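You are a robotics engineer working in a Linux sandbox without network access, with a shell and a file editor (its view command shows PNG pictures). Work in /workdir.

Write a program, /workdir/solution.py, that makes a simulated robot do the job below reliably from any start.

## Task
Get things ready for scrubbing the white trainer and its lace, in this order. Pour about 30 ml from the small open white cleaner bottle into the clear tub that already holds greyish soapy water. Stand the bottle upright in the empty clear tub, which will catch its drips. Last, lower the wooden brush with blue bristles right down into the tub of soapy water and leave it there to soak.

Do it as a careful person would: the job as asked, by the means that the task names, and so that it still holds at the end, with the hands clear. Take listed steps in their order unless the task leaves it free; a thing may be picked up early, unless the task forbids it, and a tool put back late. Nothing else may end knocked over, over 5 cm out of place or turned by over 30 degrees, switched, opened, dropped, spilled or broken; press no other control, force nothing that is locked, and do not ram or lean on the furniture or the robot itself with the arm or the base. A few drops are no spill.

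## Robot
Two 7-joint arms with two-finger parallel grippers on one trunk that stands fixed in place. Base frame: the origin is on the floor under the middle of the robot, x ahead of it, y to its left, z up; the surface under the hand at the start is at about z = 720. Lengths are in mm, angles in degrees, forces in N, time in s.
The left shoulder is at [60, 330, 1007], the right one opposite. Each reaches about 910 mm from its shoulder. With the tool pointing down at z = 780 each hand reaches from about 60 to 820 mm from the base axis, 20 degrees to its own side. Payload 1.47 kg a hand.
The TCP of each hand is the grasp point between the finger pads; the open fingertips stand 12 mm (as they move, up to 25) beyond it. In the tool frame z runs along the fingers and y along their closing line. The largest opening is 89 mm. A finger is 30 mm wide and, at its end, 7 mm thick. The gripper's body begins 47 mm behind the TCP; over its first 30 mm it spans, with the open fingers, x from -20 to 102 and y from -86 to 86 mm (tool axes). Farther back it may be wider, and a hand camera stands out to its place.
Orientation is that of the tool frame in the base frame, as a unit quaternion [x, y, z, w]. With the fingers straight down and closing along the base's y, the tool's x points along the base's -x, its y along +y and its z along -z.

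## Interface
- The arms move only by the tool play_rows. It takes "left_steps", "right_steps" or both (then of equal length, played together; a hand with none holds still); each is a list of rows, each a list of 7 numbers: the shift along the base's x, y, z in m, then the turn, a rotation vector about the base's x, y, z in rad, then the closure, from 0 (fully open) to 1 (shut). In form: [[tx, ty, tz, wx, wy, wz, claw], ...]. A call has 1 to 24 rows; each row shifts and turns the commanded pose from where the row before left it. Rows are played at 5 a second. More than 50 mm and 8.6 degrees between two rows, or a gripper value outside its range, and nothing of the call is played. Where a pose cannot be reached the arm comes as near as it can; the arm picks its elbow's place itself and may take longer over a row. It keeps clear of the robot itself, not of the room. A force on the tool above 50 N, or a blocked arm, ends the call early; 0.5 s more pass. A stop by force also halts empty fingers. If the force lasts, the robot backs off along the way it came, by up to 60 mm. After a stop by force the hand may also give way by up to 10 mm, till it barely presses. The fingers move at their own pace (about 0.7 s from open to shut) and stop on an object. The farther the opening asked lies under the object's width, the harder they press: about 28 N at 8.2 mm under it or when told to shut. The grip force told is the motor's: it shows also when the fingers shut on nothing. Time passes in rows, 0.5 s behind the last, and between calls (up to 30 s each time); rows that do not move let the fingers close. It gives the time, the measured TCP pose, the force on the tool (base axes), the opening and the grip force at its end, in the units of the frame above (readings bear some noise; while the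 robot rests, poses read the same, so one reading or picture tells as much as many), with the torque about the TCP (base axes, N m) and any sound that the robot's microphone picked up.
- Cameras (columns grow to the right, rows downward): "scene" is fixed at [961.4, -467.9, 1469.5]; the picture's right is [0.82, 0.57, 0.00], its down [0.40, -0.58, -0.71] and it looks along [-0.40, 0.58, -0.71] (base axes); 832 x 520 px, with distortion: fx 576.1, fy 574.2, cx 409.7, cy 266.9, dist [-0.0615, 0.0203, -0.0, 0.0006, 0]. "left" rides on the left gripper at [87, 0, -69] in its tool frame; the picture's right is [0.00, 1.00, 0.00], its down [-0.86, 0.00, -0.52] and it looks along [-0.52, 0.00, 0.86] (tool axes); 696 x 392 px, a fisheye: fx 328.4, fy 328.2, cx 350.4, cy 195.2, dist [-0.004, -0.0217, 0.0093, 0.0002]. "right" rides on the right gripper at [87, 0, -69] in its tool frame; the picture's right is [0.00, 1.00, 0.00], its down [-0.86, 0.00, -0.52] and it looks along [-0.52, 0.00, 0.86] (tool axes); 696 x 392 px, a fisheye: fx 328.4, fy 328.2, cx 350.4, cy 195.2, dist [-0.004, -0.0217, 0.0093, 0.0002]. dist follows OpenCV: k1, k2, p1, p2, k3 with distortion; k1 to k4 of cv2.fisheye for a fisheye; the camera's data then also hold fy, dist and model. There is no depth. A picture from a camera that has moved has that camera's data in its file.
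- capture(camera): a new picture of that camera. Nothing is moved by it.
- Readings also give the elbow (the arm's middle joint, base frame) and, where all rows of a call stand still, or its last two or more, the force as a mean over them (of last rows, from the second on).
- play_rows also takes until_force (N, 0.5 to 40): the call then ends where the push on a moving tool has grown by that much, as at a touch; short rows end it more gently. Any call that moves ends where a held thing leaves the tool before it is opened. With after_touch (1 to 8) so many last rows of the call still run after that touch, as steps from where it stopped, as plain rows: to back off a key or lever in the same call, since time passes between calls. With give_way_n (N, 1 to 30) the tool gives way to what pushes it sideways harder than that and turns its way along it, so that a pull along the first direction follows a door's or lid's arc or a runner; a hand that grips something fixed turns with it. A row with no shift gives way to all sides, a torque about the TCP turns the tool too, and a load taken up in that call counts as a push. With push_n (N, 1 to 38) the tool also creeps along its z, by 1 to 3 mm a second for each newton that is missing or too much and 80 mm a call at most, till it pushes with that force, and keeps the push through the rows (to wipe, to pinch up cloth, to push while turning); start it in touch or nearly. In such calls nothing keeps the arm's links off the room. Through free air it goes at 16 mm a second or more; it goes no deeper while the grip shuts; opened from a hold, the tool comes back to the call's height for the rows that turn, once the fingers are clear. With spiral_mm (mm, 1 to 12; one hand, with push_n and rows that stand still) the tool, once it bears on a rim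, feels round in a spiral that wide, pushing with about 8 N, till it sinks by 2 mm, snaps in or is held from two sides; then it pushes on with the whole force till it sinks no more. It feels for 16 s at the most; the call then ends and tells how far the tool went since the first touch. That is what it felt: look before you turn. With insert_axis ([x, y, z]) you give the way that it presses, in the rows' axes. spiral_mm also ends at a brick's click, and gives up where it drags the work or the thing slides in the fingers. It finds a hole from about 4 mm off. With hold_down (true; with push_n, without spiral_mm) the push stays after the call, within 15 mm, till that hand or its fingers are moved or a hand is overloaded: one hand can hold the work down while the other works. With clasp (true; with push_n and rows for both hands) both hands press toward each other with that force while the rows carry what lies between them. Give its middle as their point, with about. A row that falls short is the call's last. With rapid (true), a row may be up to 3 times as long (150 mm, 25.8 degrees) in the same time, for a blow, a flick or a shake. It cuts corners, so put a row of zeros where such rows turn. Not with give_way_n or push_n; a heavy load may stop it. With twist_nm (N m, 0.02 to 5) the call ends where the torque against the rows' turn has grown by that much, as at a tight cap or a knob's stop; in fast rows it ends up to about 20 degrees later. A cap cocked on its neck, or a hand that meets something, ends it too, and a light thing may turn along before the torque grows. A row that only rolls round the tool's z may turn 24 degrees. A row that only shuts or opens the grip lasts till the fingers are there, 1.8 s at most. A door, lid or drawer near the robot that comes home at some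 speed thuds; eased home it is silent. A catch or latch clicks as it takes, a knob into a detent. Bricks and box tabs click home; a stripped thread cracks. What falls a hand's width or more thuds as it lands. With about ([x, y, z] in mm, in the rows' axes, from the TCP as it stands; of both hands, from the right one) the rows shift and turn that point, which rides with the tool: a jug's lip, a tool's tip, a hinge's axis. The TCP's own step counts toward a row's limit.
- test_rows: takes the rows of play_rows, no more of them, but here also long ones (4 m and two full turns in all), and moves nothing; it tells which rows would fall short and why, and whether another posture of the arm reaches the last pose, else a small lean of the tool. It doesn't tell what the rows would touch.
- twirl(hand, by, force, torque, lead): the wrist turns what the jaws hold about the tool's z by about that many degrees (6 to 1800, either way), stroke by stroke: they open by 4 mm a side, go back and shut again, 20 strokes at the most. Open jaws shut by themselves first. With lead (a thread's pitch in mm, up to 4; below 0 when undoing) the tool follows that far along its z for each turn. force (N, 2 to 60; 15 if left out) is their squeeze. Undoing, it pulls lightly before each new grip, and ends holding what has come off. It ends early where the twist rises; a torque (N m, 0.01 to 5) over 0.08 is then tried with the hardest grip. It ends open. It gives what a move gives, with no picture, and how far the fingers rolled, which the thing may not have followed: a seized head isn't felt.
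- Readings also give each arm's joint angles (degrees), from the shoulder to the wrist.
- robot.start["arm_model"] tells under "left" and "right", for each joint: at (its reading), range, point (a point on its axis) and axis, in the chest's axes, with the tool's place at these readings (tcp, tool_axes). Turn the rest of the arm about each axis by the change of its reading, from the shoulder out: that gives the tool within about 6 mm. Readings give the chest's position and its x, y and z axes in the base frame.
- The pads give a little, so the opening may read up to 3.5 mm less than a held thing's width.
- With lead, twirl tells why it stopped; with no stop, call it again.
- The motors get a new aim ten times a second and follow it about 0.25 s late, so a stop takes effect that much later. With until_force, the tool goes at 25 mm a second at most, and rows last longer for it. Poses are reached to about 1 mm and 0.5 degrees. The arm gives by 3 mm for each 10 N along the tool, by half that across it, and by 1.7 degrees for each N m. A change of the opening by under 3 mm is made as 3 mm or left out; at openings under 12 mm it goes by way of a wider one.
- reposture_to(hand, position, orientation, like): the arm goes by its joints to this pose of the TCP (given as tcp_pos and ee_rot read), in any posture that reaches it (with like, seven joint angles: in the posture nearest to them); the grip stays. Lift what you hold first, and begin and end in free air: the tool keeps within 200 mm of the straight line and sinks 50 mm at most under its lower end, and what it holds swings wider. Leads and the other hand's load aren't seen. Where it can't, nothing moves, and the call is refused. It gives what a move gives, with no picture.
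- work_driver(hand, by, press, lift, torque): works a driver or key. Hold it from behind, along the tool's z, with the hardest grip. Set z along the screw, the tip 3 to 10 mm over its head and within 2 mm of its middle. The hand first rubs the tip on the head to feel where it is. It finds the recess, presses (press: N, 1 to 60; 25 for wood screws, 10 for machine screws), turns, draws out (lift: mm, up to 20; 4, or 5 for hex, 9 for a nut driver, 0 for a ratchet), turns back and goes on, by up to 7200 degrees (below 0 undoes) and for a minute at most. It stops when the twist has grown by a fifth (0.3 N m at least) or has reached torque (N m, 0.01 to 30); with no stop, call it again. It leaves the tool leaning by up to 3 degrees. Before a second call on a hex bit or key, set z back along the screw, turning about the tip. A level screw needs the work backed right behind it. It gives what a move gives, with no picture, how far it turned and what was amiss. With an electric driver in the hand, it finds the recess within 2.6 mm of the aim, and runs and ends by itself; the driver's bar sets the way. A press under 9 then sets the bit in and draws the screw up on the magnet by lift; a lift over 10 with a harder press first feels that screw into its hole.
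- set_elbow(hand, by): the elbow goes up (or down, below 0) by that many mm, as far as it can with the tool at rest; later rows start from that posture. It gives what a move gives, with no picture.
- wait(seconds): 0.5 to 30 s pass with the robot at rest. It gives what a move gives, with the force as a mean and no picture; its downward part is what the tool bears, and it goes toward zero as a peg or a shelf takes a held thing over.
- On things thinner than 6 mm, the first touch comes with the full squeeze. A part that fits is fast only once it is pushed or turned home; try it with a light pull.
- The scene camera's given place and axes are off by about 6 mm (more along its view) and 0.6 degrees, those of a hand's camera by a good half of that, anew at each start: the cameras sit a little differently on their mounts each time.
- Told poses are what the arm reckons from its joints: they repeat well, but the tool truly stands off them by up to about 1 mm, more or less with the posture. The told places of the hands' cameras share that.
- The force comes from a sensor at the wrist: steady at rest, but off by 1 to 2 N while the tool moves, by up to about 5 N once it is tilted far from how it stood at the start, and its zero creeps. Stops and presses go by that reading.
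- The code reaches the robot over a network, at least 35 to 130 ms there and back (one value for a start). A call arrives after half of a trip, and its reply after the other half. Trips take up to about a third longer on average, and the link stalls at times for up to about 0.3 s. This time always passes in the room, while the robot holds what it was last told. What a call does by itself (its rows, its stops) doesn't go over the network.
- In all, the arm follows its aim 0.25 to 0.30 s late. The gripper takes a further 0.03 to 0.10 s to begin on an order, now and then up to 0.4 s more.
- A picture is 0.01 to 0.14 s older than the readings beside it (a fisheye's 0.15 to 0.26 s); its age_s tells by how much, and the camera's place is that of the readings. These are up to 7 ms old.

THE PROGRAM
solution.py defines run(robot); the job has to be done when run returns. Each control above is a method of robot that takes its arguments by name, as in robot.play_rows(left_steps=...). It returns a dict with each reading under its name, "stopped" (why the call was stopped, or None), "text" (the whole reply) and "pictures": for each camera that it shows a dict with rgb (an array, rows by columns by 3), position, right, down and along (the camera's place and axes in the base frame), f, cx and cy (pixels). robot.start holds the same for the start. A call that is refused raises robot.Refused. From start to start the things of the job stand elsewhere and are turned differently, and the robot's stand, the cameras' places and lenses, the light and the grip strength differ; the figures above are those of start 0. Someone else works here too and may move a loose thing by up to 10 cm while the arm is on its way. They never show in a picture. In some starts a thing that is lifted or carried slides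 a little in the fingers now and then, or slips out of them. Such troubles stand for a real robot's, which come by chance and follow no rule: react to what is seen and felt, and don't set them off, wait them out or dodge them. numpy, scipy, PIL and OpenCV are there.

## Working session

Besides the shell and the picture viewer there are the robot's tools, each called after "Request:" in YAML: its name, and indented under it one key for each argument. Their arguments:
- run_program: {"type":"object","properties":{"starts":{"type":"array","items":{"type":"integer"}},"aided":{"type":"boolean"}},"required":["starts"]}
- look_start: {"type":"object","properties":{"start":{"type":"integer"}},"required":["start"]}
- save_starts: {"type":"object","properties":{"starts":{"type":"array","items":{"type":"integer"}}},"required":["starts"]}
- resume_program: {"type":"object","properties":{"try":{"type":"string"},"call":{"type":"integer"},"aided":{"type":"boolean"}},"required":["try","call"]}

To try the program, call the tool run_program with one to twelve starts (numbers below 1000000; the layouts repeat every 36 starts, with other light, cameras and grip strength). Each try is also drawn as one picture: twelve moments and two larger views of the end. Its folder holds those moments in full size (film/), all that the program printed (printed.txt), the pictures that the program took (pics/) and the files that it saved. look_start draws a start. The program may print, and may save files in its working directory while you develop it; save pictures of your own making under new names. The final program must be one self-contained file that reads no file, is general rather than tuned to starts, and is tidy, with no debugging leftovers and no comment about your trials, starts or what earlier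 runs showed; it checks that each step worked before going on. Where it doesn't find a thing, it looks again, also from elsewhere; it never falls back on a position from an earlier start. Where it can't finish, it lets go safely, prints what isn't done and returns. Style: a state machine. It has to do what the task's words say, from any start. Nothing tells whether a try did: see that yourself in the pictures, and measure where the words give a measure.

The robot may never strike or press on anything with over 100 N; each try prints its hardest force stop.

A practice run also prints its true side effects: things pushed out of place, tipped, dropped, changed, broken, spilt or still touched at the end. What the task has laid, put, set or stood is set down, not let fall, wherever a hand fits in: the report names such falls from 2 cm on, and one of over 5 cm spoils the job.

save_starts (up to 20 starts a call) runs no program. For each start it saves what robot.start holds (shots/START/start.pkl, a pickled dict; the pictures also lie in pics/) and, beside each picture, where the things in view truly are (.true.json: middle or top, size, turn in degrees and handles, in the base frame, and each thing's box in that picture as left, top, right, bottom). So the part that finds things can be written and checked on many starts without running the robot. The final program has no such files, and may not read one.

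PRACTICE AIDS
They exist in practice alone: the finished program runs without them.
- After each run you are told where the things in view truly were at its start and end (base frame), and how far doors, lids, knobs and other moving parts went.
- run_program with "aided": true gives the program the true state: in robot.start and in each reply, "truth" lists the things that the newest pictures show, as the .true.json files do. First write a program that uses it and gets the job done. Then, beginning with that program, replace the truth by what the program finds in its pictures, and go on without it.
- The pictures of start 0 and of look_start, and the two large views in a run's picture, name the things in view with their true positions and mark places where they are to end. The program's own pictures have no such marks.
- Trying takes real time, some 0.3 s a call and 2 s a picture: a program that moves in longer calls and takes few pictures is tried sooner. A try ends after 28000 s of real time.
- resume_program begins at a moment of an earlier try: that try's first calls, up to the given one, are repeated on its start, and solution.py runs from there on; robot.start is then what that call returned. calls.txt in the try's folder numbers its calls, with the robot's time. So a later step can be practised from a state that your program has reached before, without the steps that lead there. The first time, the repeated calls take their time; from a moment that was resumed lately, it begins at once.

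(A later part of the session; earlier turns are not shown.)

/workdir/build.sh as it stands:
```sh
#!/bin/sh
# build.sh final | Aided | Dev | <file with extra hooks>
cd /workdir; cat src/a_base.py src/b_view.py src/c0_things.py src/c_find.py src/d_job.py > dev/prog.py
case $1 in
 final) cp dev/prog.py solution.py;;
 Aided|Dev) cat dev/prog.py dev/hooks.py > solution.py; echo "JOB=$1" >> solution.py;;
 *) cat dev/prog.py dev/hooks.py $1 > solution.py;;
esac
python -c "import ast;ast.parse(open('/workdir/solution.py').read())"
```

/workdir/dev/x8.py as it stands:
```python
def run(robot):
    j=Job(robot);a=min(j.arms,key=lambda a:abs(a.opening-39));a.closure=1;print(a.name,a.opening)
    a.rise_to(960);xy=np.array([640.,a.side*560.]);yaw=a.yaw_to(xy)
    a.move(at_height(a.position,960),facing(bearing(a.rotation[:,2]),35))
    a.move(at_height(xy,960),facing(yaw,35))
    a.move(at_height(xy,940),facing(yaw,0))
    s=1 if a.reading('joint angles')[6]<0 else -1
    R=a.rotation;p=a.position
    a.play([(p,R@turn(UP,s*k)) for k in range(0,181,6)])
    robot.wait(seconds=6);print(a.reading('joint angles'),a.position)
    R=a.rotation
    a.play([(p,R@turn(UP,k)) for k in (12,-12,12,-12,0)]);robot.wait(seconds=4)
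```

Request:
run_program:
  starts: [1107,1117,1118,1119,1120,1121,1122,1123,1124,1125,1126,1143]

```text
start 1107: the program ran to its end; ended at 190 s after 106 calls; force stops 0; side effects: none; picture: runs/044_start1107/film.png
truly, at the start (base frame, mm): white cleaner bottle middle [819.0, 44.0, 777.0], turned -128.0 degrees; right plastic tub middle [593.0, -32.0, 751.0], turned 90.0 degrees; left plastic tub middle [656.0, -175.0, 751.0], turned -83.0 degrees; blue scrubbing brush middle [789.0, 149.0, 737.0], turned 76.0 degrees; purple toothbrush middle [574.0, 161.0, 728.0], turned 40.0 degrees
truly, at the end (base frame, mm): white cleaner bottle middle [649.0, -169.0, 781.0], turned -147.0 degrees; right plastic tub middle [593.0, -31.0, 751.0], turned 90.0 degrees; left plastic tub middle [656.0, -175.0, 751.0], turned -83.0 degrees; blue scrubbing brush middle [589.0, -23.0, 741.0], turned 0.0 degrees; white shoelace middle [555.0, 429.0, 735.0]; unlaced white trainer middle [680.0, 486.0, 773.0], turned -138.0 degrees; black suede brush middle [630.0, 259.0, 730.0], turned -20.0 degrees; sponge middle [730.0, -330.0, 736.0]; purple toothbrush middle [574.0, 161.0, 728.0], turned 40.0 degrees; red cloth middle [739.0, 354.0, 733.0], its own corners [[571.0, 359.0, 743.0], [752.0, 344.0, 725.0], [831.0, 437.0, 723.0], [788.0, 363.0, 773.0]], 45% lying open
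truly, parts that move: spray bottle trigger turns from 0 (shut) to 20 (open) degrees: -0 at the start, -0 to -0 on the way, -0 at the end
Done: about 29 ml poured, the bottle stands in the empty tub, the brush soaks.

start 1117: the program ran to its end; ended at 519 s after 276 calls; force stops 0; side effects: none; picture: runs/044_start1117/film.png
truly, at the start (base frame, mm): white cleaner bottle middle [769.0, 53.0, 777.0], turned -140.0 degrees; right plastic tub middle [615.0, 2.0, 751.0], turned -94.0 degrees; left plastic tub middle [700.0, -160.0, 751.0], turned -90.0 degrees; blue scrubbing brush middle [872.0, 136.0, 737.0], turned -37.0 degrees; purple toothbrush middle [624.0, 162.0, 728.0], turned 40.0 degrees; black suede brush middle [680.0, 259.0, 730.0], turned -20.0 degrees; white shoelace middle [605.0, 430.0, 735.0]
truly, at the end (base frame, mm): white cleaner bottle middle [699.0, -157.0, 781.0], turned -164.0 degrees; right plastic tub middle [615.0, 2.0, 751.0], turned -94.0 degrees; left plastic tub middle [700.0, -160.0, 751.0], turned -90.0 degrees; blue scrubbing brush middle [613.0, 7.0, 741.0], turned -4.0 degrees; white shoelace middle [605.0, 430.0, 735.0]; unlaced white trainer middle [730.0, 486.0, 773.0], turned -138.0 degrees; black suede brush middle [680.0, 259.0, 730.0], turned -20.0 degrees; purple toothbrush middle [624.0, 162.0, 728.0], turned 40.0 degrees; sponge middle [780.0, -330.0, 736.0]; red cloth middle [789.0, 354.0, 733.0], its own corners [[621.0, 359.0, 743.0], [802.0, 344.0, 725.0], [880.0, 437.0, 723.0], [838.0, 363.0, 773.0]], 45% lying open
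truly, parts that move: spray bottle trigger turns from 0 (shut) to 20 (open) degrees: -0 at the start, -0 to -0 on the way, -0 at the end
take_bottle: the bottle has slid too far down
pour: the bottle has turned too far in the fingers
take_brush: the held thing has slipped
Done: about 28 ml poured, the bottle stands in the empty tub, the brush soaks.

start 1118: the program ran to its end; ended at 316 s after 159 calls; force stops 0; side effects: none; picture: runs/044_start1118/film.png
truly, at the start (base frame, mm): white cleaner bottle middle [889.0, 25.0, 777.0], turned 115.0 degrees; right plastic tub middle [580.0, 10.0, 751.0], turned 0.0 degrees; left plastic tub middle [629.0, -173.0, 751.0], turned -81.0 degrees; blue scrubbing brush middle [762.0, 166.0, 737.0], turned 107.0 degrees
truly, at the end (base frame, mm): white cleaner bottle middle [631.0, -175.0, 781.0], turned 102.0 degrees; right plastic tub middle [580.0, 10.0, 751.0], turned 0.0 degrees; left plastic tub middle [629.0, -173.0, 751.0], turned -81.0 degrees; blue scrubbing brush middle [581.0, 14.0, 741.0], turned 89.0 degrees; white shoelace middle [555.0, 430.0, 735.0]; unlaced white trainer middle [680.0, 486.0, 773.0], turned -138.0 degrees; black suede brush middle [630.0, 259.0, 730.0], turned -20.0 degrees; sponge middle [730.0, -330.0, 736.0]; purple toothbrush middle [574.0, 162.0, 728.0], turned 40.0 degrees; red cloth middle [739.0, 354.0, 733.0], its own corners [[571.0, 359.0, 743.0], [752.0, 344.0, 725.0], [830.0, 437.0, 723.0], [788.0, 363.0, 773.0]], 45% lying open
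truly, parts that move: spray bottle trigger turns from 0 (shut) to 20 (open) degrees: -0 at the start, -0 to -0 on the way, -0 at the end
take_bottle: the bottle has slid too far down
Done: about 30 ml poured, the bottle stands in the empty tub, the brush soaks.

start 1119: the program ran to its end; ended at 292 s after 170 calls; force stops 0; side effects: none; picture: runs/044_start1119/film.png
truly, at the start (base frame, mm): white cleaner bottle middle [735.0, -82.0, 777.0], turned -34.0 degrees; right plastic tub middle [630.0, -40.0, 751.0], turned 0.0 degrees; left plastic tub middle [796.0, -204.0, 751.0], turned -88.0 degrees; blue scrubbing brush middle [843.0, 97.0, 737.0], turned -164.0 degrees
truly, at the end (base frame, mm): white cleaner bottle middle [795.0, -205.0, 781.0], turned -44.0 degrees; right plastic tub middle [630.0, -40.0, 751.0], turned 0.0 degrees; left plastic tub middle [796.0, -204.0, 751.0], turned -88.0 degrees; blue scrubbing brush middle [631.0, -41.0, 741.0], turned 90.0 degrees; white shoelace middle [605.0, 379.0, 735.0]; unlaced white trainer middle [730.0, 436.0, 773.0], turned -138.0 degrees; black suede brush middle [680.0, 209.0, 730.0], turned -20.0 degrees; sponge middle [780.0, -380.0, 736.0]
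truly, parts that move: spray bottle trigger turns from 0 (shut) to 20 (open) degrees: -0 at the start, -0 to -0 on the way, -0 at the end; small spray bottle trigger turns from 0 (shut) to 20 (open) degrees: -0 at the start, -0 to -0 on the way, -0 at the end
soak_brush: the held thing has slipped
Done: about 31 ml poured, the bottle stands in the empty tub, the brush soaks.

start 1120: the program ran to its end; ended at 182 s after 105 calls; force stops 0; side effects: none; picture: runs/044_start1120/film.png
truly, at the start (base frame, mm): white cleaner bottle middle [810.0, 221.0, 777.0], turned 153.0 degrees; right plastic tub middle [580.0, 60.0, 751.0], turned 0.0 degrees; left plastic tub middle [650.0, -110.0, 751.0], turned -90.0 degrees; blue scrubbing brush middle [725.0, 166.0, 737.0], turned 64.0 degrees; purple toothbrush middle [574.0, 211.0, 728.0], turned 40.0 degrees; black suede brush middle [630.0, 309.0, 730.0], turned -20.0 degrees; white shoelace middle [555.0, 479.0, 735.0]
truly, at the end (base frame, mm): white cleaner bottle middle [650.0, -111.0, 781.0], turned 121.0 degrees; right plastic tub middle [580.0, 61.0, 751.0], turned -1.0 degrees; left plastic tub middle [650.0, -110.0, 751.0], turned -90.0 degrees; blue scrubbing brush middle [586.0, 67.0, 741.0], turned -90.0 degrees; white shoelace middle [555.0, 479.0, 735.0]; black suede brush middle [630.0, 309.0, 730.0], turned -20.0 degrees; purple toothbrush middle [574.0, 211.0, 728.0], turned 40.0 degrees; unlaced white trainer middle [680.0, 536.0, 773.0], turned -138.0 degrees; red cloth middle [739.0, 404.0, 733.0], its own corners [[571.0, 409.0, 743.0], [752.0, 394.0, 725.0], [831.0, 487.0, 723.0], [788.0, 413.0, 773.0]], 45% lying open; sponge middle [730.0, -280.0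, 736.0]
truly, parts that move: spray bottle trigger turns from 0 (shut) to 20 (open) degrees: -0 at the start, -0 to -0 on the way, -0 at the end
Done: about 30 ml poured, the bottle stands in the empty tub, the brush soaks.

start 1121: the program ran to its end; ended at 199 s after 107 calls; force stops 0; side effects: none; picture: runs/044_start1121/film.png
truly, at the start (base frame, mm): white cleaner bottle middle [760.0, -147.0, 777.0], turned -129.0 degrees; right plastic tub middle [568.0, -6.0, 751.0], turned -111.0 degrees; left plastic tub middle [600.0, -185.0, 751.0], turned 97.0 degrees; blue scrubbing brush middle [809.0, 141.0, 737.0], turned -47.0 degrees; purple toothbrush middle [574.0, 161.0, 728.0], turned 40.0 degrees; black suede brush middle [630.0, 259.0, 730.0], turned -20.0 degrees; white shoelace middle [555.0, 429.0, 735.0]
truly, at the end (base frame, mm): white cleaner bottle middle [603.0, -182.0, 781.0], turned -128.0 degrees; right plastic tub middle [568.0, -6.0, 751.0], turned -111.0 degrees; left plastic tub middle [600.0, -185.0, 751.0], turned 97.0 degrees; blue scrubbing brush middle [565.0, 0.0, 741.0], turned -20.0 degrees; white shoelace middle [555.0, 429.0, 735.0]; unlaced white trainer middle [680.0, 486.0, 773.0], turned -138.0 degrees; black suede brush middle [630.0, 259.0, 730.0], turned -20.0 degrees; sponge middle [730.0, -330.0, 736.0]; purple toothbrush middle [574.0, 161.0, 728.0], turned 40.0 degrees; red cloth middle [739.0, 354.0, 733.0], its own corners [[571.0, 359.0, 743.0], [752.0, 344.0, 725.0], [831.0, 437.0, 723.0], [788.0, 363.0, 773.0]], 45% lying open
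truly, parts that move: spray bottle trigger turns from 0 (shut) to 20 (open) degrees: -0 at the start, -0 to -0 on the way, -0 at the end
Done: about 31 ml poured, the bottle stands in the empty tub, the brush soaks.

start 1122: the program ran to its end; ended at 194 s after 107 calls; force stops 0; side effects: none; picture: runs/044_start1122/film.png
truly, at the start (base frame, mm): white cleaner bottle middle [716.0, 108.0, 777.0], turned -63.0 degrees; right plastic tub middle [625.0, 5.0, 751.0], turned -94.0 degrees; left plastic tub middle [650.0, -160.0, 751.0], turned -90.0 degrees; blue scrubbing brush middle [808.0, 148.0, 737.0], turned -81.0 degrees; purple toothbrush middle [574.0, 161.0, 728.0], turned 40.0 degrees; black suede brush middle [630.0, 259.0, 730.0], turned -20.0 degrees; white shoelace middle [555.0, 429.0, 735.0]
truly, at the end (base frame, mm): white cleaner bottle middle [650.0, -163.0, 781.0], turned -88.0 degrees; right plastic tub middle [625.0, 5.0, 751.0], turned -94.0 degrees; left plastic tub middle [650.0, -160.0, 751.0], turned -90.0 degrees; blue scrubbing brush middle [625.0, 6.0, 741.0], turned -4.0 degrees; white shoelace middle [555.0, 429.0, 735.0]; unlaced white trainer middle [680.0, 486.0, 773.0], turned -138.0 degrees; black suede brush middle [630.0, 259.0, 730.0], turned -20.0 degrees; sponge middle [730.0, -330.0, 736.0]; purple toothbrush middle [574.0, 161.0, 728.0], turned 40.0 degrees; red cloth middle [739.0, 354.0, 733.0], its own corners [[571.0, 359.0, 743.0], [752.0, 344.0, 725.0], [831.0, 437.0, 723.0], [788.0, 363.0, 773.0]], 45% lying open
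truly, parts that move: spray bottle trigger turns from 0 (shut) to 20 (open) degrees: -0 at the start, -0 to -0 on the way, -0 at the end
Done: about 31 ml poured, the bottle stands in the empty tub, the brush soaks.

start 1123: the program ran to its end; ended at 187 s after 106 calls; force stops 0; side effects: none; picture: runs/044_start1123/film.png
truly, at the start (base frame, mm): white cleaner bottle middle [862.0, 237.0, 777.0], turned -7.0 degrees; right plastic tub middle [598.0, 48.0, 751.0], turned -115.0 degrees; left plastic tub middle [650.0, -110.0, 751.0], turned -90.0 degrees; blue scrubbing brush middle [794.0, 172.0, 737.0], turned -178.0 degrees; purple toothbrush middle [574.0, 211.0, 728.0], turned 40.0 degrees; black suede brush middle [630.0, 309.0, 730.0], turned -20.0 degrees; white shoelace middle [555.0, 479.0, 735.0]
truly, at the end (base frame, mm): white cleaner bottle middle [647.0, -110.0, 781.0], turned -36.0 degrees; right plastic tub middle [598.0, 49.0, 751.0], turned -116.0 degrees; left plastic tub middle [650.0, -110.0, 751.0], turned -90.0 degrees; blue scrubbing brush middle [598.0, 50.0, 741.0], turned 155.0 degrees; white shoelace middle [555.0, 479.0, 735.0]; black suede brush middle [630.0, 309.0, 730.0], turned -20.0 degrees; purple toothbrush middle [574.0, 211.0, 728.0], turned 40.0 degrees; unlaced white trainer middle [680.0, 536.0, 773.0], turned -138.0 degrees; red cloth middle [739.0, 404.0, 733.0], its own corners [[571.0, 409.0, 743.0], [752.0, 394.0, 725.0], [831.0, 487.0, 723.0], [788.0, 413.0, 773.0]], 45% lying open; sponge middle [730.0, -280.0, 736.0]
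truly, parts that move: spray bottle trigger turns from 0 (shut) to 20 (open) degrees: -0 at the start, -0 to -0 on the way, -0 at the end
Done: about 30 ml poured, the bottle stands in the empty tub, the brush soaks.

start 1124: the program ran to its end; ended at 187 s after 107 calls; force stops 0; side effects: none; picture: runs/044_start1124/film.png
truly, at the start (base frame, mm): white cleaner bottle middle [862.0, -108.0, 777.0], turned -10.0 degrees; right plastic tub middle [602.0, 47.0, 751.0], turned -115.0 degrees; left plastic tub middle [700.0, -110.0, 751.0], turned -90.0 degrees; blue scrubbing brush middle [812.0, 194.0, 737.0], turned 55.0 degrees
truly, at the end (base frame, mm): white cleaner bottle middle [704.0, -103.0, 781.0], turned -6.0 degrees; right plastic tub middle [602.0, 47.0, 751.0], turned -115.0 degrees; left plastic tub middle [700.0, -110.0, 751.0], turned -90.0 degrees; blue scrubbing brush middle [598.0, 53.0, 741.0], turned -24.0 degrees; white shoelace middle [605.0, 480.0, 735.0]; black suede brush middle [680.0, 309.0, 730.0], turned -20.0 degrees; purple toothbrush middle [624.0, 212.0, 728.0], turned 40.0 degrees; unlaced white trainer middle [730.0, 536.0, 773.0], turned -138.0 degrees; red cloth middle [789.0, 404.0, 733.0], its own corners [[621.0, 409.0, 743.0], [802.0, 394.0, 725.0], [880.0, 487.0, 723.0], [838.0, 413.0, 773.0]], 45% lying open
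truly, parts that move: spray bottle trigger turns from 0 (shut) to 20 (open) degrees: -0 at the start, -0 to -0 on the way, -0 at the end; small spray bottle trigger turns from 0 (shut) to 20 (open) degrees: -0 at the start, -0 to -0 on the way, -0 at the end
Done: about 31 ml poured, the bottle stands in the empty tub, the brush soaks.

start 1125: the program ran to its end; ended at 189 s after 106 calls; force stops 0; side effects: none; picture: runs/044_start1125/film.png
truly, at the start (base frame, mm): white cleaner bottle middle [914.0, 247.0, 777.0], turned -131.0 degrees; right plastic tub middle [529.0, 5.0, 751.0], turned 87.0 degrees; left plastic tub middle [598.0, -172.0, 751.0], turned -70.0 degrees; blue scrubbing brush middle [787.0, 160.0, 737.0], turned -172.0 degrees; purple toothbrush middle [574.0, 161.0, 728.0], turned 40.0 degrees
truly, at the end (base frame, mm): white cleaner bottle middle [601.0, -171.0, 781.0], turned 177.0 degrees; right plastic tub middle [529.0, 5.0, 751.0], turned 88.0 degrees; left plastic tub middle [598.0, -172.0, 751.0], turned -70.0 degrees; blue scrubbing brush middle [519.0, -4.0, 741.0], turned 178.0 degrees; white shoelace middle [555.0, 429.0, 735.0]; unlaced white trainer middle [680.0, 486.0, 773.0], turned -138.0 degrees; black suede brush middle [630.0, 259.0, 730.0], turned -20.0 degrees; sponge middle [730.0, -330.0, 736.0]; purple toothbrush middle [574.0, 161.0, 728.0], turned 40.0 degrees; red cloth middle [739.0, 354.0, 733.0], its own corners [[571.0, 359.0, 743.0], [752.0, 344.0, 725.0], [831.0, 437.0, 723.0], [788.0, 363.0, 773.0]], 45% lying open
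truly, parts that move: spray bottle trigger turns from 0 (shut) to 20 (open) degrees: -0 at the start, -0 to -0 on the way, -0 at the end
Done: about 31 ml poured, the bottle stands in the empty tub, the brush soaks.

start 1126: the program ran to its end; ended at 203 s after 119 calls; force stops 0; side effects: none; picture: runs/044_start1126/film.png
truly, at the start (base frame, mm): white cleaner bottle middle [709.0, 5.0, 777.0], turned 65.0 degrees; right plastic tub middle [526.0, 71.0, 751.0], turned -89.0 degrees; left plastic tub middle [696.0, -123.0, 751.0], turned -113.0 degrees; blue scrubbing brush middle [795.0, 208.0, 737.0], turned 5.0 degrees; purple toothbrush middle [574.0, 211.0, 728.0], turned 40.0 degrees; black suede brush middle [630.0, 309.0, 730.0], turned -20.0 degrees; white shoelace middle [555.0, 479.0, 735.0]
truly, at the end (base frame, mm): white cleaner bottle middle [697.0, -125.0, 781.0], turned 56.0 degrees; right plastic tub middle [526.0, 69.0, 751.0], turned -89.0 degrees; left plastic tub middle [696.0, -123.0, 751.0], turned -113.0 degrees; blue scrubbing brush middle [524.0, 65.0, 741.0], turned 0.0 degrees; white shoelace middle [555.0, 479.0, 735.0]; black suede brush middle [630.0, 309.0, 730.0], turned -20.0 degrees; purple toothbrush middle [574.0, 211.0, 728.0], turned 40.0 degrees; unlaced white trainer middle [680.0, 536.0, 773.0], turned -138.0 degrees; red cloth middle [739.0, 404.0, 733.0], its own corners [[571.0, 409.0, 743.0], [752.0, 394.0, 725.0], [831.0, 487.0, 723.0], [788.0, 413.0, 773.0]], 45% lying open; sponge middle [730.0, -280.0, 736.0]
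truly, parts that move: spray bottle trigger turns from 0 (shut) to 20 (open) degrees: -0 at the start, -0 to -0 on the way, -0 at the end
Done: about 31 ml poured, the bottle stands in the empty tub, the brush soaks.

start 1143: the program ran to its end; ended at 184 s after 107 calls; force stops 0; side effects: none; picture: runs/044_start1143/film.png
truly, at the start (base frame, mm): white cleaner bottle middle [819.0, 44.0, 777.0], turned -128.0 degrees; right plastic tub middle [593.0, -32.0, 751.0], turned 90.0 degrees; left plastic tub middle [656.0, -175.0, 751.0], turned -83.0 degrees; blue scrubbing brush middle [789.0, 149.0, 737.0], turned 76.0 degrees; purple toothbrush middle [574.0, 161.0, 728.0], turned 40.0 degrees; black suede brush middle [630.0, 259.0, 730.0], turned -20.0 degrees; white shoelace middle [555.0, 429.0, 735.0]
truly, at the end (base frame, mm): white cleaner bottle middle [657.0, -175.0, 781.0], turned -147.0 degrees; right plastic tub middle [593.0, -32.0, 751.0], turned 90.0 degrees; left plastic tub middle [656.0, -175.0, 751.0], turned -83.0 degrees; blue scrubbing brush middle [594.0, -34.0, 741.0], turned 0.0 degrees; white shoelace middle [555.0, 429.0, 735.0]; unlaced white trainer middle [680.0, 486.0, 773.0], turned -138.0 degrees; black suede brush middle [630.0, 259.0, 730.0], turned -20.0 degrees; sponge middle [730.0, -330.0, 736.0]; purple toothbrush middle [574.0, 161.0, 728.0], turned 40.0 degrees; red cloth middle [739.0, 354.0, 733.0], its own corners [[571.0, 359.0, 743.0], [752.0, 344.0, 725.0], [831.0, 437.0, 723.0], [788.0, 363.0, 773.0]], 45% lying open
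truly, parts that move: spray bottle trigger turns from 0 (shut) to 20 (open) degrees: -0 at the start, -0 to -0 on the way, -0 at the end
Done: about 30 ml poured, the bottle stands in the empty tub, the brush soaks.
```

```bash
cd /workdir; cd dev; python t_pa.py '044*' '042*'; cd ..; for r in runs/044_*; do echo -n "$r: "; awk '{print $1,$2,$4}' $r/calls.txt | awk 'NR>1{d=$2-p; if($3=="wait"&&d>6.2&&d<7&&q=="play_rows")printf "pour wait at %s; ",$1} {p=$2;q=$3}'; echo; done; sed -n '60,215p' runs/044_start1117/calls.txt | grep -v " capture" | awk '{printf "%s:%s:%s ", $1,$2,substr($4,1,2)}'
```

```text
042_start1104 ['30'] [1363, 1879, 1987, 2069, 2106, 2139, 2149]
042_start1105 ['31'] [744, 1481, 1495, 1504, 1518, 1549]
042_start1106 ['32'] [1716, 1813, 1869, 1909, 1941, 2070]
042_start1107 [] []
042_start1108 ['31'] [2032, 2100, 2107, 2115, 2162]
042_start1109 ['30'] [1717, 1852]
042_start1110 ['30'] [1587, 1840, 1860, 1916, 1935, 1951]
042_start1111 ['31'] [2018, 2031, 2032, 2078, 2083]
042_start1113 ['30'] [2045, 2048, 2062, 2063, 2113]
042_start1114 ['32'] [2111, 2119, 2124, 2128, 2130]
042_start1115 ['30'] [1573, 1750, 1806, 1811, 1823, 1836]
042_start1116 ['30'] [1659, 1828, 1834, 1871, 1891, 1899, 1906]
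044_start1107 ['29'] [792, 828, 909, 1109, 1141]
044_start1117 ['28'] [1670, 1906, 1995, 2075, 2087, 2110, 2126, 2136]
044_start1118 ['30'] [1314, 1333, 1370, 1520, 1678, 1684, 1783, 1897]
044_start1119 ['31'] [2022, 2041, 2052, 2077, 2085, 2089, 2102, 2126]
044_start1120 ['30'] [2098, 2098, 2099, 2123]
044_start1121 ['31'] []
044_start1122 ['31'] [602, 626, 819, 1454, 1521, 1912, 1994]
044_start1123 ['30'] [1964, 1973, 1991, 1997, 2014, 2032, 2034, 2045]
044_start1124 ['31'] [1392, 1431, 1453, 1461, 1462, 1583, 1662]
044_start1125 ['31'] [1589, 1675, 1695, 1730, 1750, 1786, 1792]
044_start1126 ['31'] [2043, 2049, 2050, 2058, 2061, 2077, 2078, 2087, 2090, 2094]
044_start1143 ['30'] [1805, 1807, 1829, 1847, 1848, 1852]
runs/044_start1107: pour wait at 48; 
runs/044_start1117: pour wait at 104; 
runs/044_start1118: pour wait at 100; 
runs/044_start1119: pour wait at 48; 
runs/044_start1120: pour wait at 48; 
runs/044_start1121: pour wait at 48; 
runs/044_start1122: pour wait at 48; 
runs/044_start1123: pour wait at 48; 
runs/044_start1124: pour wait at 48; 
runs/044_start1125: pour wait at 48; 
runs/044_start1126: pour wait at 48; 
runs/044_start1143: pour wait at 48; 
60:133.2:pl 61:134.6:re 62:135.8:wa 65:137.9:pl 66:139.0:wa 69:140.7:pl 70:144.3:pl 71:145.5:wa 74:148.8:pl 75:150.0:wa 77:156.0:pl 78:157.3:wa 80:161.1:pl 81:162.2:wa 84:167.4:pl 85:171.5:pl 86:172.6:wa 89:181.3:pl 90:183.2:pl 91:184.3:wa 94:187.4:pl 95:188.6:wa 98:192.8:pl 99:197.0:pl 100:198.1:wa 103:207.0:pl 104:213.7:wa 105:219.3:pl 106:221.0:pl 107:222.1:wa 110:226.2:pl 111:227.3:wa 114:230.1:wa 115:232.8:pl 116:238.3:pl 117:240.2:pl 118:242.5:pl 119:244.9:pl 120:246.4:pl 121:248.9:re 122:250.1:wa 126:254.1:re 127:255.9:re 128:257.0:wa 131:259.9:re 132:262.0:re 133:263.1:wa 136:289.1:re 137:291.2:pl 138:293.0:re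 139:294.2:wa 142:296.2:pl 143:297.3:wa 146:298.8:pl 147:302.4:pl 148:303.6:wa 151:306.9:pl 152:308.0:wa 154:314.4:pl 155:315.6:wa 157:320.3:pl 158:321.4:wa 161:326.3:pl 162:327.4:wa 165:332.7:pl 166:333.8:wa 169:340.7:pl 170:343.3:pl 171:345.6:pl 172:348.1:pl 173:349.2:wa 176:352.8:pl 177:354.9:re 178:357.3:re 179:358.4:wa 182:361.2:pl 183:363.5:pl 184:364.7:wa 187:368.3:pl 188:369.6:pl 189:372.7:pl 190:373.8:wa 193:376.6:pl 194:378.1:pl 195:379.8:wa 196:381.7:pl 197:383.2:pl 198:385.5:pl 199:387.2:pl 200:388.7:pl 201:391.8:re 202:393.0:wa 206:396.1:re 207:397.7:re 208:398.8:wa 211:400.8:re 212:402.4:re 213:403.6:wa 
```

View /workdir/runs/044_start1117/film.png

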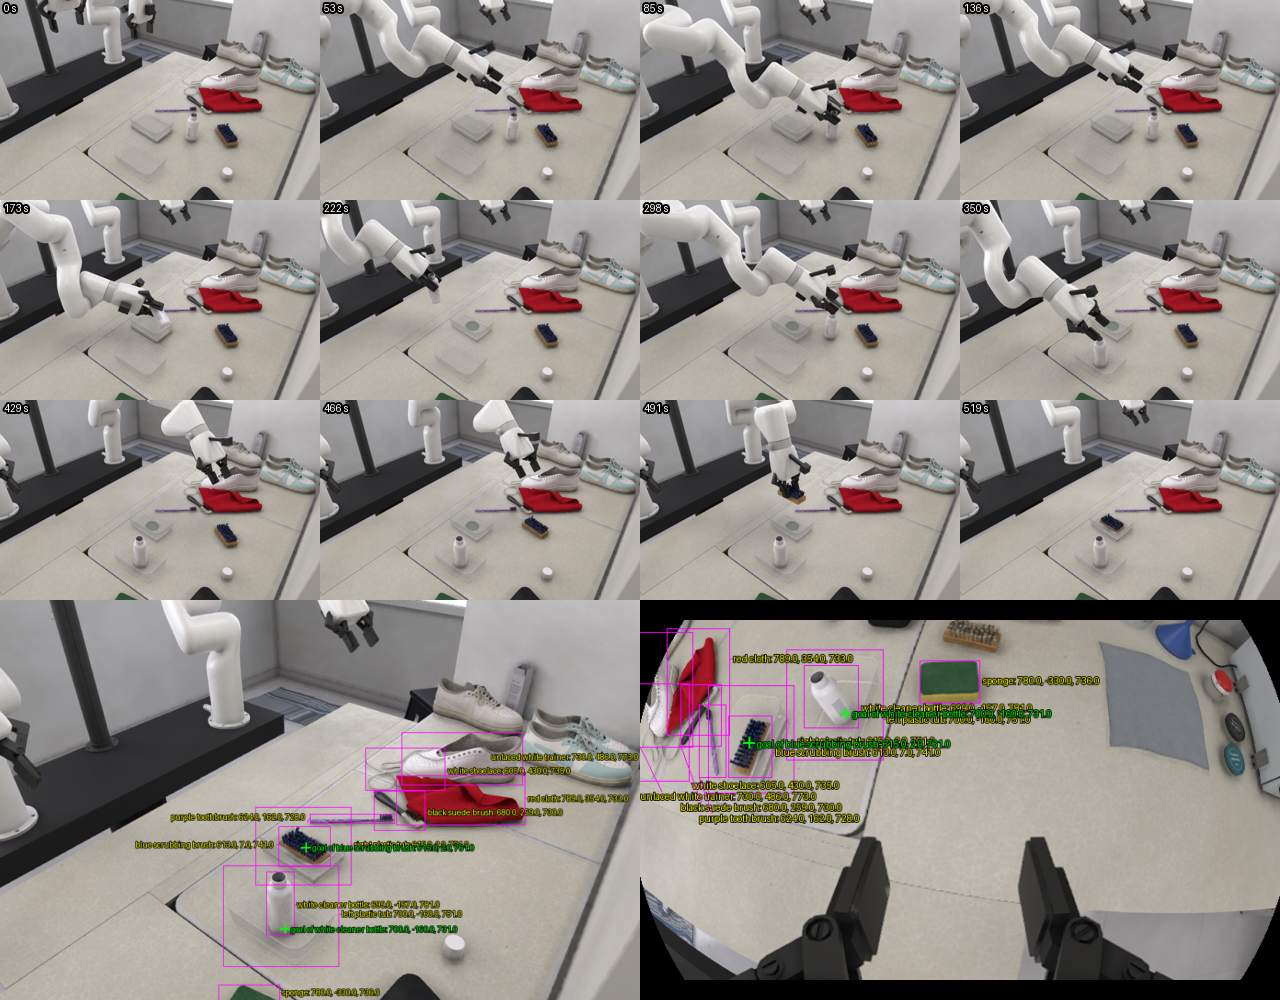

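```bash
cd /workdir && ./build.sh dev/x8.py; for r in 1107 1121 1124; do sed -n '48,54p' runs/044_start$r/calls.txt | awk '{printf "%s:%s ", $1,substr($4,1,4)}'; echo; done
```

```text
48:wait 49:play 50:play 51:wait 52:capt 53:capt 54:play 
48:wait 49:play 50:play 51:wait 52:capt 53:capt 54:play 
48:wait 49:play 50:play 51:wait 52:capt 53:capt 54:play 
```

Request:
resume_program:
  try: "044_start1107"
  call: 51

```text
start 1107: the program ran to its end; ended at 137 s after 9 calls; force stops 0; side effects: cleaner bottle tipped; spilled 37 ml or g; cleaner bottle is still touched; something was spilt; picture: runs/045_start1107/film.png
truly, at the start (base frame, mm): white cleaner bottle middle [819.0, 44.0, 777.0], turned -128.0 degrees; right plastic tub middle [593.0, -32.0, 751.0], turned 90.0 degrees; left plastic tub middle [656.0, -175.0, 751.0], turned -83.0 degrees; blue scrubbing brush middle [789.0, 149.0, 737.0], turned 76.0 degrees; purple toothbrush middle [574.0, 161.0, 728.0], turned 40.0 degrees
truly, at the end (base frame, mm): white cleaner bottle middle [650.0, 565.0, 950.0], turned 126.0 degrees; right plastic tub middle [593.0, -32.0, 751.0], turned 90.0 degrees; left plastic tub middle [656.0, -175.0, 751.0], turned -83.0 degrees; blue scrubbing brush middle [789.0, 149.0, 737.0], turned 76.0 degrees; unlaced white trainer middle [680.0, 486.0, 773.0], turned -138.0 degrees; white shoelace middle [555.0, 429.0, 735.0]; lace loop middle [590.0, 817.0, 813.0]; red cloth middle [739.0, 354.0, 733.0], its own corners [[571.0, 359.0, 743.0], [752.0, 344.0, 725.0], [831.0, 437.0, 723.0], [788.0, 363.0, 773.0]], 45% lying open; lace end middle [608.0, 843.0, 814.0]; lace loop middle [877.0, 727.0, 820.0]; lace loop middle [917.0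, 703.0, 812.0]; lace loop middle [574.0, 869.0, 817.0]; laced white trainer middle [584.0, 840.0, 777.0], turned -2.0 degrees; right blue trainer middle [903.0, 711.0, 771.0], turned 2.0 degrees; black suede brush middle [630.0, 259.0, 730.0], turned -20.0 degrees; lace loop middle [902.0, 802.0, 813.0]
truly, parts that move: spray bottle trigger turns from 0 (shut) to 20 (open) degrees: -0 at the start, -0 to -0 on the way, -0 at the end
left 38.5
[-56.5  52.2  41.3 127.2  -5.7 -77.7 149.9] [639.7 560.2 941.1]
```

Request:
resume_program:
  try: "044_start1107"
  call: 39

```text
start 1107: the program ran to its end; ended at 108 s after 9 calls; force stops 0; side effects: cleaner bottle tipped; spilled 65 ml or g; cleaner bottle is still touched; something was spilt; picture: runs/046_start1107/film.png
truly, at the start (base frame, mm): white cleaner bottle middle [819.0, 44.0, 777.0], turned -128.0 degrees; right plastic tub middle [593.0, -32.0, 751.0], turned 90.0 degrees; left plastic tub middle [656.0, -175.0, 751.0], turned -83.0 degrees; blue scrubbing brush middle [789.0, 149.0, 737.0], turned 76.0 degrees; purple toothbrush middle [574.0, 161.0, 728.0], turned 40.0 degrees
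truly, at the end (base frame, mm): white cleaner bottle middle [652.0, 567.0, 948.0], turned 126.0 degrees; right plastic tub middle [593.0, -32.0, 751.0], turned 90.0 degrees; left plastic tub middle [656.0, -175.0, 751.0], turned -83.0 degrees; blue scrubbing brush middle [789.0, 149.0, 737.0], turned 76.0 degrees; unlaced white trainer middle [680.0, 486.0, 773.0], turned -138.0 degrees; white shoelace middle [555.0, 429.0, 735.0]; lace loop middle [590.0, 817.0, 813.0]; red cloth middle [739.0, 354.0, 733.0], its own corners [[571.0, 359.0, 743.0], [752.0, 344.0, 725.0], [831.0, 437.0, 723.0], [788.0, 363.0, 773.0]], 45% lying open; lace end middle [608.0, 843.0, 814.0]; lace loop middle [877.0, 727.0, 820.0]; lace loop middle [917.0, 703.0, 812.0]; lace loop middle [574.0, 869.0, 817.0]; laced white trainer middle [584.0, 840.0, 777.0], turned -2.0 degrees; right blue trainer middle [903.0, 711.0, 771.0], turned 2.0 degrees; black suede brush middle [630.0, 259.0, 730.0], turned -20.0 degrees; lace loop middle [902.0, 802.0, 813.0]
truly, parts that move: spray bottle trigger turns from 0 (shut) to 20 (open) degrees: -0 at the start, -0 to -0 on the way, -0 at the end
left 38.5
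[-55.   51.5  39.6 127.   -5.5 -77.8 150.8] [640.3 560.5 940.2]
```

Request:
resume_program:
  try: "044_start1121"
  call: 51

```text
start 1121: the program ran to its end; ended at 141 s after 9 calls; force stops 0; side effects: cleaner bottle tipped; spilled 27 ml or g; cleaner bottle is still touched; something was spilt; picture: runs/047_start1121/film.png
truly, at the start (base frame, mm): white cleaner bottle middle [760.0, -147.0, 777.0], turned -129.0 degrees; right plastic tub middle [568.0, -6.0, 751.0], turned -111.0 degrees; left plastic tub middle [600.0, -185.0, 751.0], turned 97.0 degrees; blue scrubbing brush middle [809.0, 141.0, 737.0], turned -47.0 degrees; purple toothbrush middle [574.0, 161.0, 728.0], turned 40.0 degrees; black suede brush middle [630.0, 259.0, 730.0], turned -20.0 degrees; white shoelace middle [555.0, 429.0, 735.0]
truly, at the end (base frame, mm): white cleaner bottle middle [654.0, -565.0, 947.0], turned 116.0 degrees; right plastic tub middle [568.0, -6.0, 751.0], turned -111.0 degrees; left plastic tub middle [600.0, -185.0, 751.0], turned 97.0 degrees; blue scrubbing brush middle [809.0, 141.0, 737.0], turned -47.0 degrees; white shoelace middle [555.0, 429.0, 735.0]; sponge middle [730.0, -330.0, 736.0]; grey cloth middle [806.0, -742.0, 722.0], its own corners [[672.0, -618.0, 722.0], [681.0, -867.0, 724.0], [933.0, -861.0, 722.0], [924.0, -612.0, 722.0]], 100% lying open; pale soft brush middle [850.0, -350.0, 737.0], turned -98.0 degrees; unlaced white trainer middle [680.0, 486.0, 773.0], turned -138.0 degrees; black suede brush middle [630.0, 259.0, 730.0], turned -20.0 degrees; wax block middle [970.0, -490.0, 730.0], turned -75.0 degrees; purple toothbrush middle [574.0, 161.0, 728.0], turned 40.0 degrees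; green toothbrush middle [940.0, -370.0, 728.0], turned -86.0 degrees; red cloth middle [739.0, 354.0, 733.0], its own corners [[571.0, 359.0, 743.0], [752.0, 344.0, 725.0], [831.0, 437.0, 723.0], [788.0, 363.0, 773.0]], 45% lying open; soap pump middle [1068.0, -580.0, 885.0], slid to -0.0 (shut 0.0, open 13.0); neutral polish lid middle [720.0, -950.0, 740.0], turned -80.0 degrees
truly, parts that move: soap pump slides from 0 (shut) to 13 (open) mm: -0 at the start, -0 to -0 on the way, -0 at the end
right 38.4
[ 37.7  95.1 -80.3 129.3  11.8 -70.5 -94.6] [ 640.7 -559.4  939.6]
```

Request:
resume_program:
  try: "044_start1121"
  call: 39

```text
start 1121: the program ran to its end; ended at 107 s after 9 calls; force stops 0; side effects: cleaner bottle tipped; spilled 59 ml or g; cleaner bottle is still touched; something was spilt; picture: runs/048_start1121/film.png
truly, at the start (base frame, mm): white cleaner bottle middle [760.0, -147.0, 777.0], turned -129.0 degrees; right plastic tub middle [568.0, -6.0, 751.0], turned -111.0 degrees; left plastic tub middle [600.0, -185.0, 751.0], turned 97.0 degrees; blue scrubbing brush middle [809.0, 141.0, 737.0], turned -47.0 degrees; purple toothbrush middle [574.0, 161.0, 728.0], turned 40.0 degrees; black suede brush middle [630.0, 259.0, 730.0], turned -20.0 degrees; white shoelace middle [555.0, 429.0, 735.0]
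truly, at the end (base frame, mm): white cleaner bottle middle [654.0, -565.0, 948.0], turned 117.0 degrees; right plastic tub middle [568.0, -6.0, 751.0], turned -111.0 degrees; left plastic tub middle [600.0, -185.0, 751.0], turned 97.0 degrees; blue scrubbing brush middle [809.0, 141.0, 737.0], turned -47.0 degrees; white shoelace middle [555.0, 429.0, 735.0]; sponge middle [730.0, -330.0, 736.0]; grey cloth middle [806.0, -742.0, 722.0], its own corners [[672.0, -618.0, 722.0], [681.0, -867.0, 724.0], [933.0, -861.0, 722.0], [924.0, -612.0, 722.0]], 100% lying open; pale soft brush middle [850.0, -350.0, 737.0], turned -98.0 degrees; unlaced white trainer middle [680.0, 486.0, 773.0], turned -138.0 degrees; black suede brush middle [630.0, 259.0, 730.0], turned -20.0 degrees; wax block middle [970.0, -490.0, 730.0], turned -75.0 degrees; purple toothbrush middle [574.0, 161.0, 728.0], turned 40.0 degrees; red cloth middle [739.0, 354.0, 733.0], its own corners [[571.0, 359.0, 743.0], [752.0, 344.0, 725.0], [831.0, 437.0, 723.0], [788.0, 363.0, 773.0]], 45% lying open; green toothbrush middle [940.0, -370.0, 728.0], turned -86.0 degrees; soap pump middle [1068.0, -580.0, 885.0], slid to -0.0 (shut 0.0, open 13.0); neutral polish lid middle [720.0, -950.0, 740.0], turned -80.0 degrees
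truly, parts that move: soap pump slides from 0 (shut) to 13 (open) mm: -0 at the start, -0 to -0 on the way, -0 at the end
right 38.4
[ 36.9  95.1 -80.5 129.2  11.5 -71.9 -94.2] [ 638.9 -560.3  940.4]
```

Request:
resume_program:
  try: "044_start1124"
  call: 51

```text
start 1124: the program ran to its end; ended at 134 s after 9 calls; force stops 0; side effects: cleaner bottle tipped; spilled 34 ml or g; cleaner bottle is still touched; something was spilt; picture: runs/049_start1124/film.png
truly, at the start (base frame, mm): white cleaner bottle middle [862.0, -108.0, 777.0], turned -10.0 degrees; right plastic tub middle [602.0, 47.0, 751.0], turned -115.0 degrees; left plastic tub middle [700.0, -110.0, 751.0], turned -90.0 degrees; blue scrubbing brush middle [812.0, 194.0, 737.0], turned 55.0 degrees
truly, at the end (base frame, mm): white cleaner bottle middle [657.0, -567.0, 947.0], turned 9.0 degrees; right plastic tub middle [602.0, 47.0, 751.0], turned -115.0 degrees; left plastic tub middle [700.0, -110.0, 751.0], turned -90.0 degrees; blue scrubbing brush middle [812.0, 194.0, 737.0], turned 55.0 degrees; grey cloth middle [857.0, -691.0, 722.0], its own corners [[722.0, -568.0, 722.0], [731.0, -817.0, 724.0], [983.0, -811.0, 722.0], [974.0, -561.0, 722.0]], 100% lying open; white shoelace middle [605.0, 480.0, 735.0]; sponge middle [780.0, -280.0, 736.0]; black suede brush middle [680.0, 309.0, 730.0], turned -20.0 degrees; purple toothbrush middle [624.0, 212.0, 728.0], turned 40.0 degrees; neutral polish lid middle [770.0, -900.0, 740.0], turned -80.0 degrees; pale soft brush middle [900.0, -300.0, 737.0], turned -98.0 degrees; neutral polish tin middle [770.0, -900.0, 731.0], turned -80.0 degrees; unlaced white trainer middle [730.0, 536.0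, 773.0], turned -138.0 degrees; red cloth middle [789.0, 404.0, 733.0], its own corners [[621.0, 409.0, 743.0], [802.0, 394.0, 725.0], [880.0, 487.0, 723.0], [838.0, 413.0, 773.0]], 45% lying open
truly, parts that move: spray bottle trigger turns from 0 (shut) to 20 (open) degrees: -0 at the start, -0 to -0 on the way, -0 at the end; small spray bottle trigger turns from 0 (shut) to 20 (open) degrees: -0 at the start, -0 to -0 on the way, -0 at the end
right 40.0
[  35.8   89.   -76.6  128.6   11.6  -72.3 -101.8] [ 641.  -559.3  941. ]
```

Request:
resume_program:
  try: "044_start1124"
  call: 39

```text
start 1124: the program ran to its end; ended at 103 s after 9 calls; force stops 0; side effects: cleaner bottle tipped; spilled 65 ml or g; cleaner bottle is still touched; something was spilt; picture: runs/050_start1124/film.png
truly, at the start (base frame, mm): white cleaner bottle middle [862.0, -108.0, 777.0], turned -10.0 degrees; right plastic tub middle [602.0, 47.0, 751.0], turned -115.0 degrees; left plastic tub middle [700.0, -110.0, 751.0], turned -90.0 degrees; blue scrubbing brush middle [812.0, 194.0, 737.0], turned 55.0 degrees
truly, at the end (base frame, mm): white cleaner bottle middle [656.0, -567.0, 947.0], turned 9.0 degrees; right plastic tub middle [602.0, 47.0, 751.0], turned -115.0 degrees; left plastic tub middle [700.0, -110.0, 751.0], turned -90.0 degrees; blue scrubbing brush middle [812.0, 194.0, 737.0], turned 55.0 degrees; grey cloth middle [857.0, -691.0, 722.0], its own corners [[722.0, -568.0, 722.0], [731.0, -817.0, 724.0], [983.0, -811.0, 722.0], [974.0, -561.0, 722.0]], 100% lying open; white shoelace middle [605.0, 480.0, 735.0]; sponge middle [780.0, -280.0, 736.0]; black suede brush middle [680.0, 309.0, 730.0], turned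 -20.0 degrees; purple toothbrush middle [624.0, 212.0, 728.0], turned 40.0 degrees; neutral polish lid middle [770.0, -900.0, 740.0], turned -80.0 degrees; neutral polish tin middle [770.0, -900.0, 731.0], turned -80.0 degrees; pale soft brush middle [900.0, -300.0, 737.0], turned -98.0 degrees; unlaced white trainer middle [730.0, 536.0, 773.0], turned -138.0 degrees; red cloth middle [789.0, 404.0, 733.0], its own corners [[621.0, 409.0, 743.0], [802.0, 394.0, 725.0], [880.0, 487.0, 723.0], [838.0, 413.0, 773.0]], 45% lying open
truly, parts that move: spray bottle trigger turns from 0 (shut) to 20 (open) degrees: -0 at the start, -0 to -0 on the way, -0 at the end; small spray bottle trigger turns from 0 (shut) to 20 (open) degrees: -0 at the start, -0 to -0 on the way, -0 at the end
right 40.0
[ 35.6  90.5 -77.7 128.7  11.  -73.1 -99.6] [ 639.6 -560.4  940.4]
```

```bash
cd /workdir && ./build.sh final && cmp solution.py dev/solution_v8.py && echo "final = v8"; python - <<'E'
import ast,re,collections
s=open('/workdir/solution.py').read();t=ast.parse(s)
names=[n.name for n in ast.walk(t) if isinstance(n,(ast.FunctionDef,ast.ClassDef))]+[x.id for n in t.body if isinstance(n,ast.Assign) for x in n.targets if isinstance(x,ast.Name)]
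print('unused:',[n for n in names if len(re.findall(r'\b'+n+r'\b',s))<2])
print('suspicious:',re.findall(r'.*(?:open\(|pickle|truth|debug|trial|TODO|imwrite|sleep).*',s))
print([l.strip() for l in s.splitlines() if '#' in l or 'print(' in l or l.startswith(('import','from'))])
E
```

```text
final = v8
unused: []
suspicious: []
['import functools', 'import itertools', 'from collections import Counter, namedtuple', 'import cv2', 'import numpy as np', 'from scipy import ndimage, optimize', 'from scipy.spatial.transform import Rotation', '# A thing on the table: its middle (x, y) and the heading of its long side.', '# ---------------------------------------------------------------- geometry', '# ---------------------------------------------------------------- arms', '# ---------------------------------------------------------------- pictures', '# ---------------------------------------------------------------- things on the bench', '# A rounded rectangle: its height, half size and corner radius.', '# ---------------------------------------------------------------- the held bottle', '# ---------------------------------------------------------------- grips', '# The tilts at which the bottle stops running, and the ml that it then still holds.', '# ---------------------------------------------------------------- the job', 'print(f"{state.__name__}: tried too often")', 'print(f"{state.__name__}: {trouble}")', 'print(f"Done: about {self.poured:.0f} ml poured, the bottle stands in the empty tub, the brush soaks.")', 'print("Not done:", "; ".join(step for step, done in steps.items() if not done))', '# ---- looking', '# ---- moves that several states share', '# ---- states']
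```

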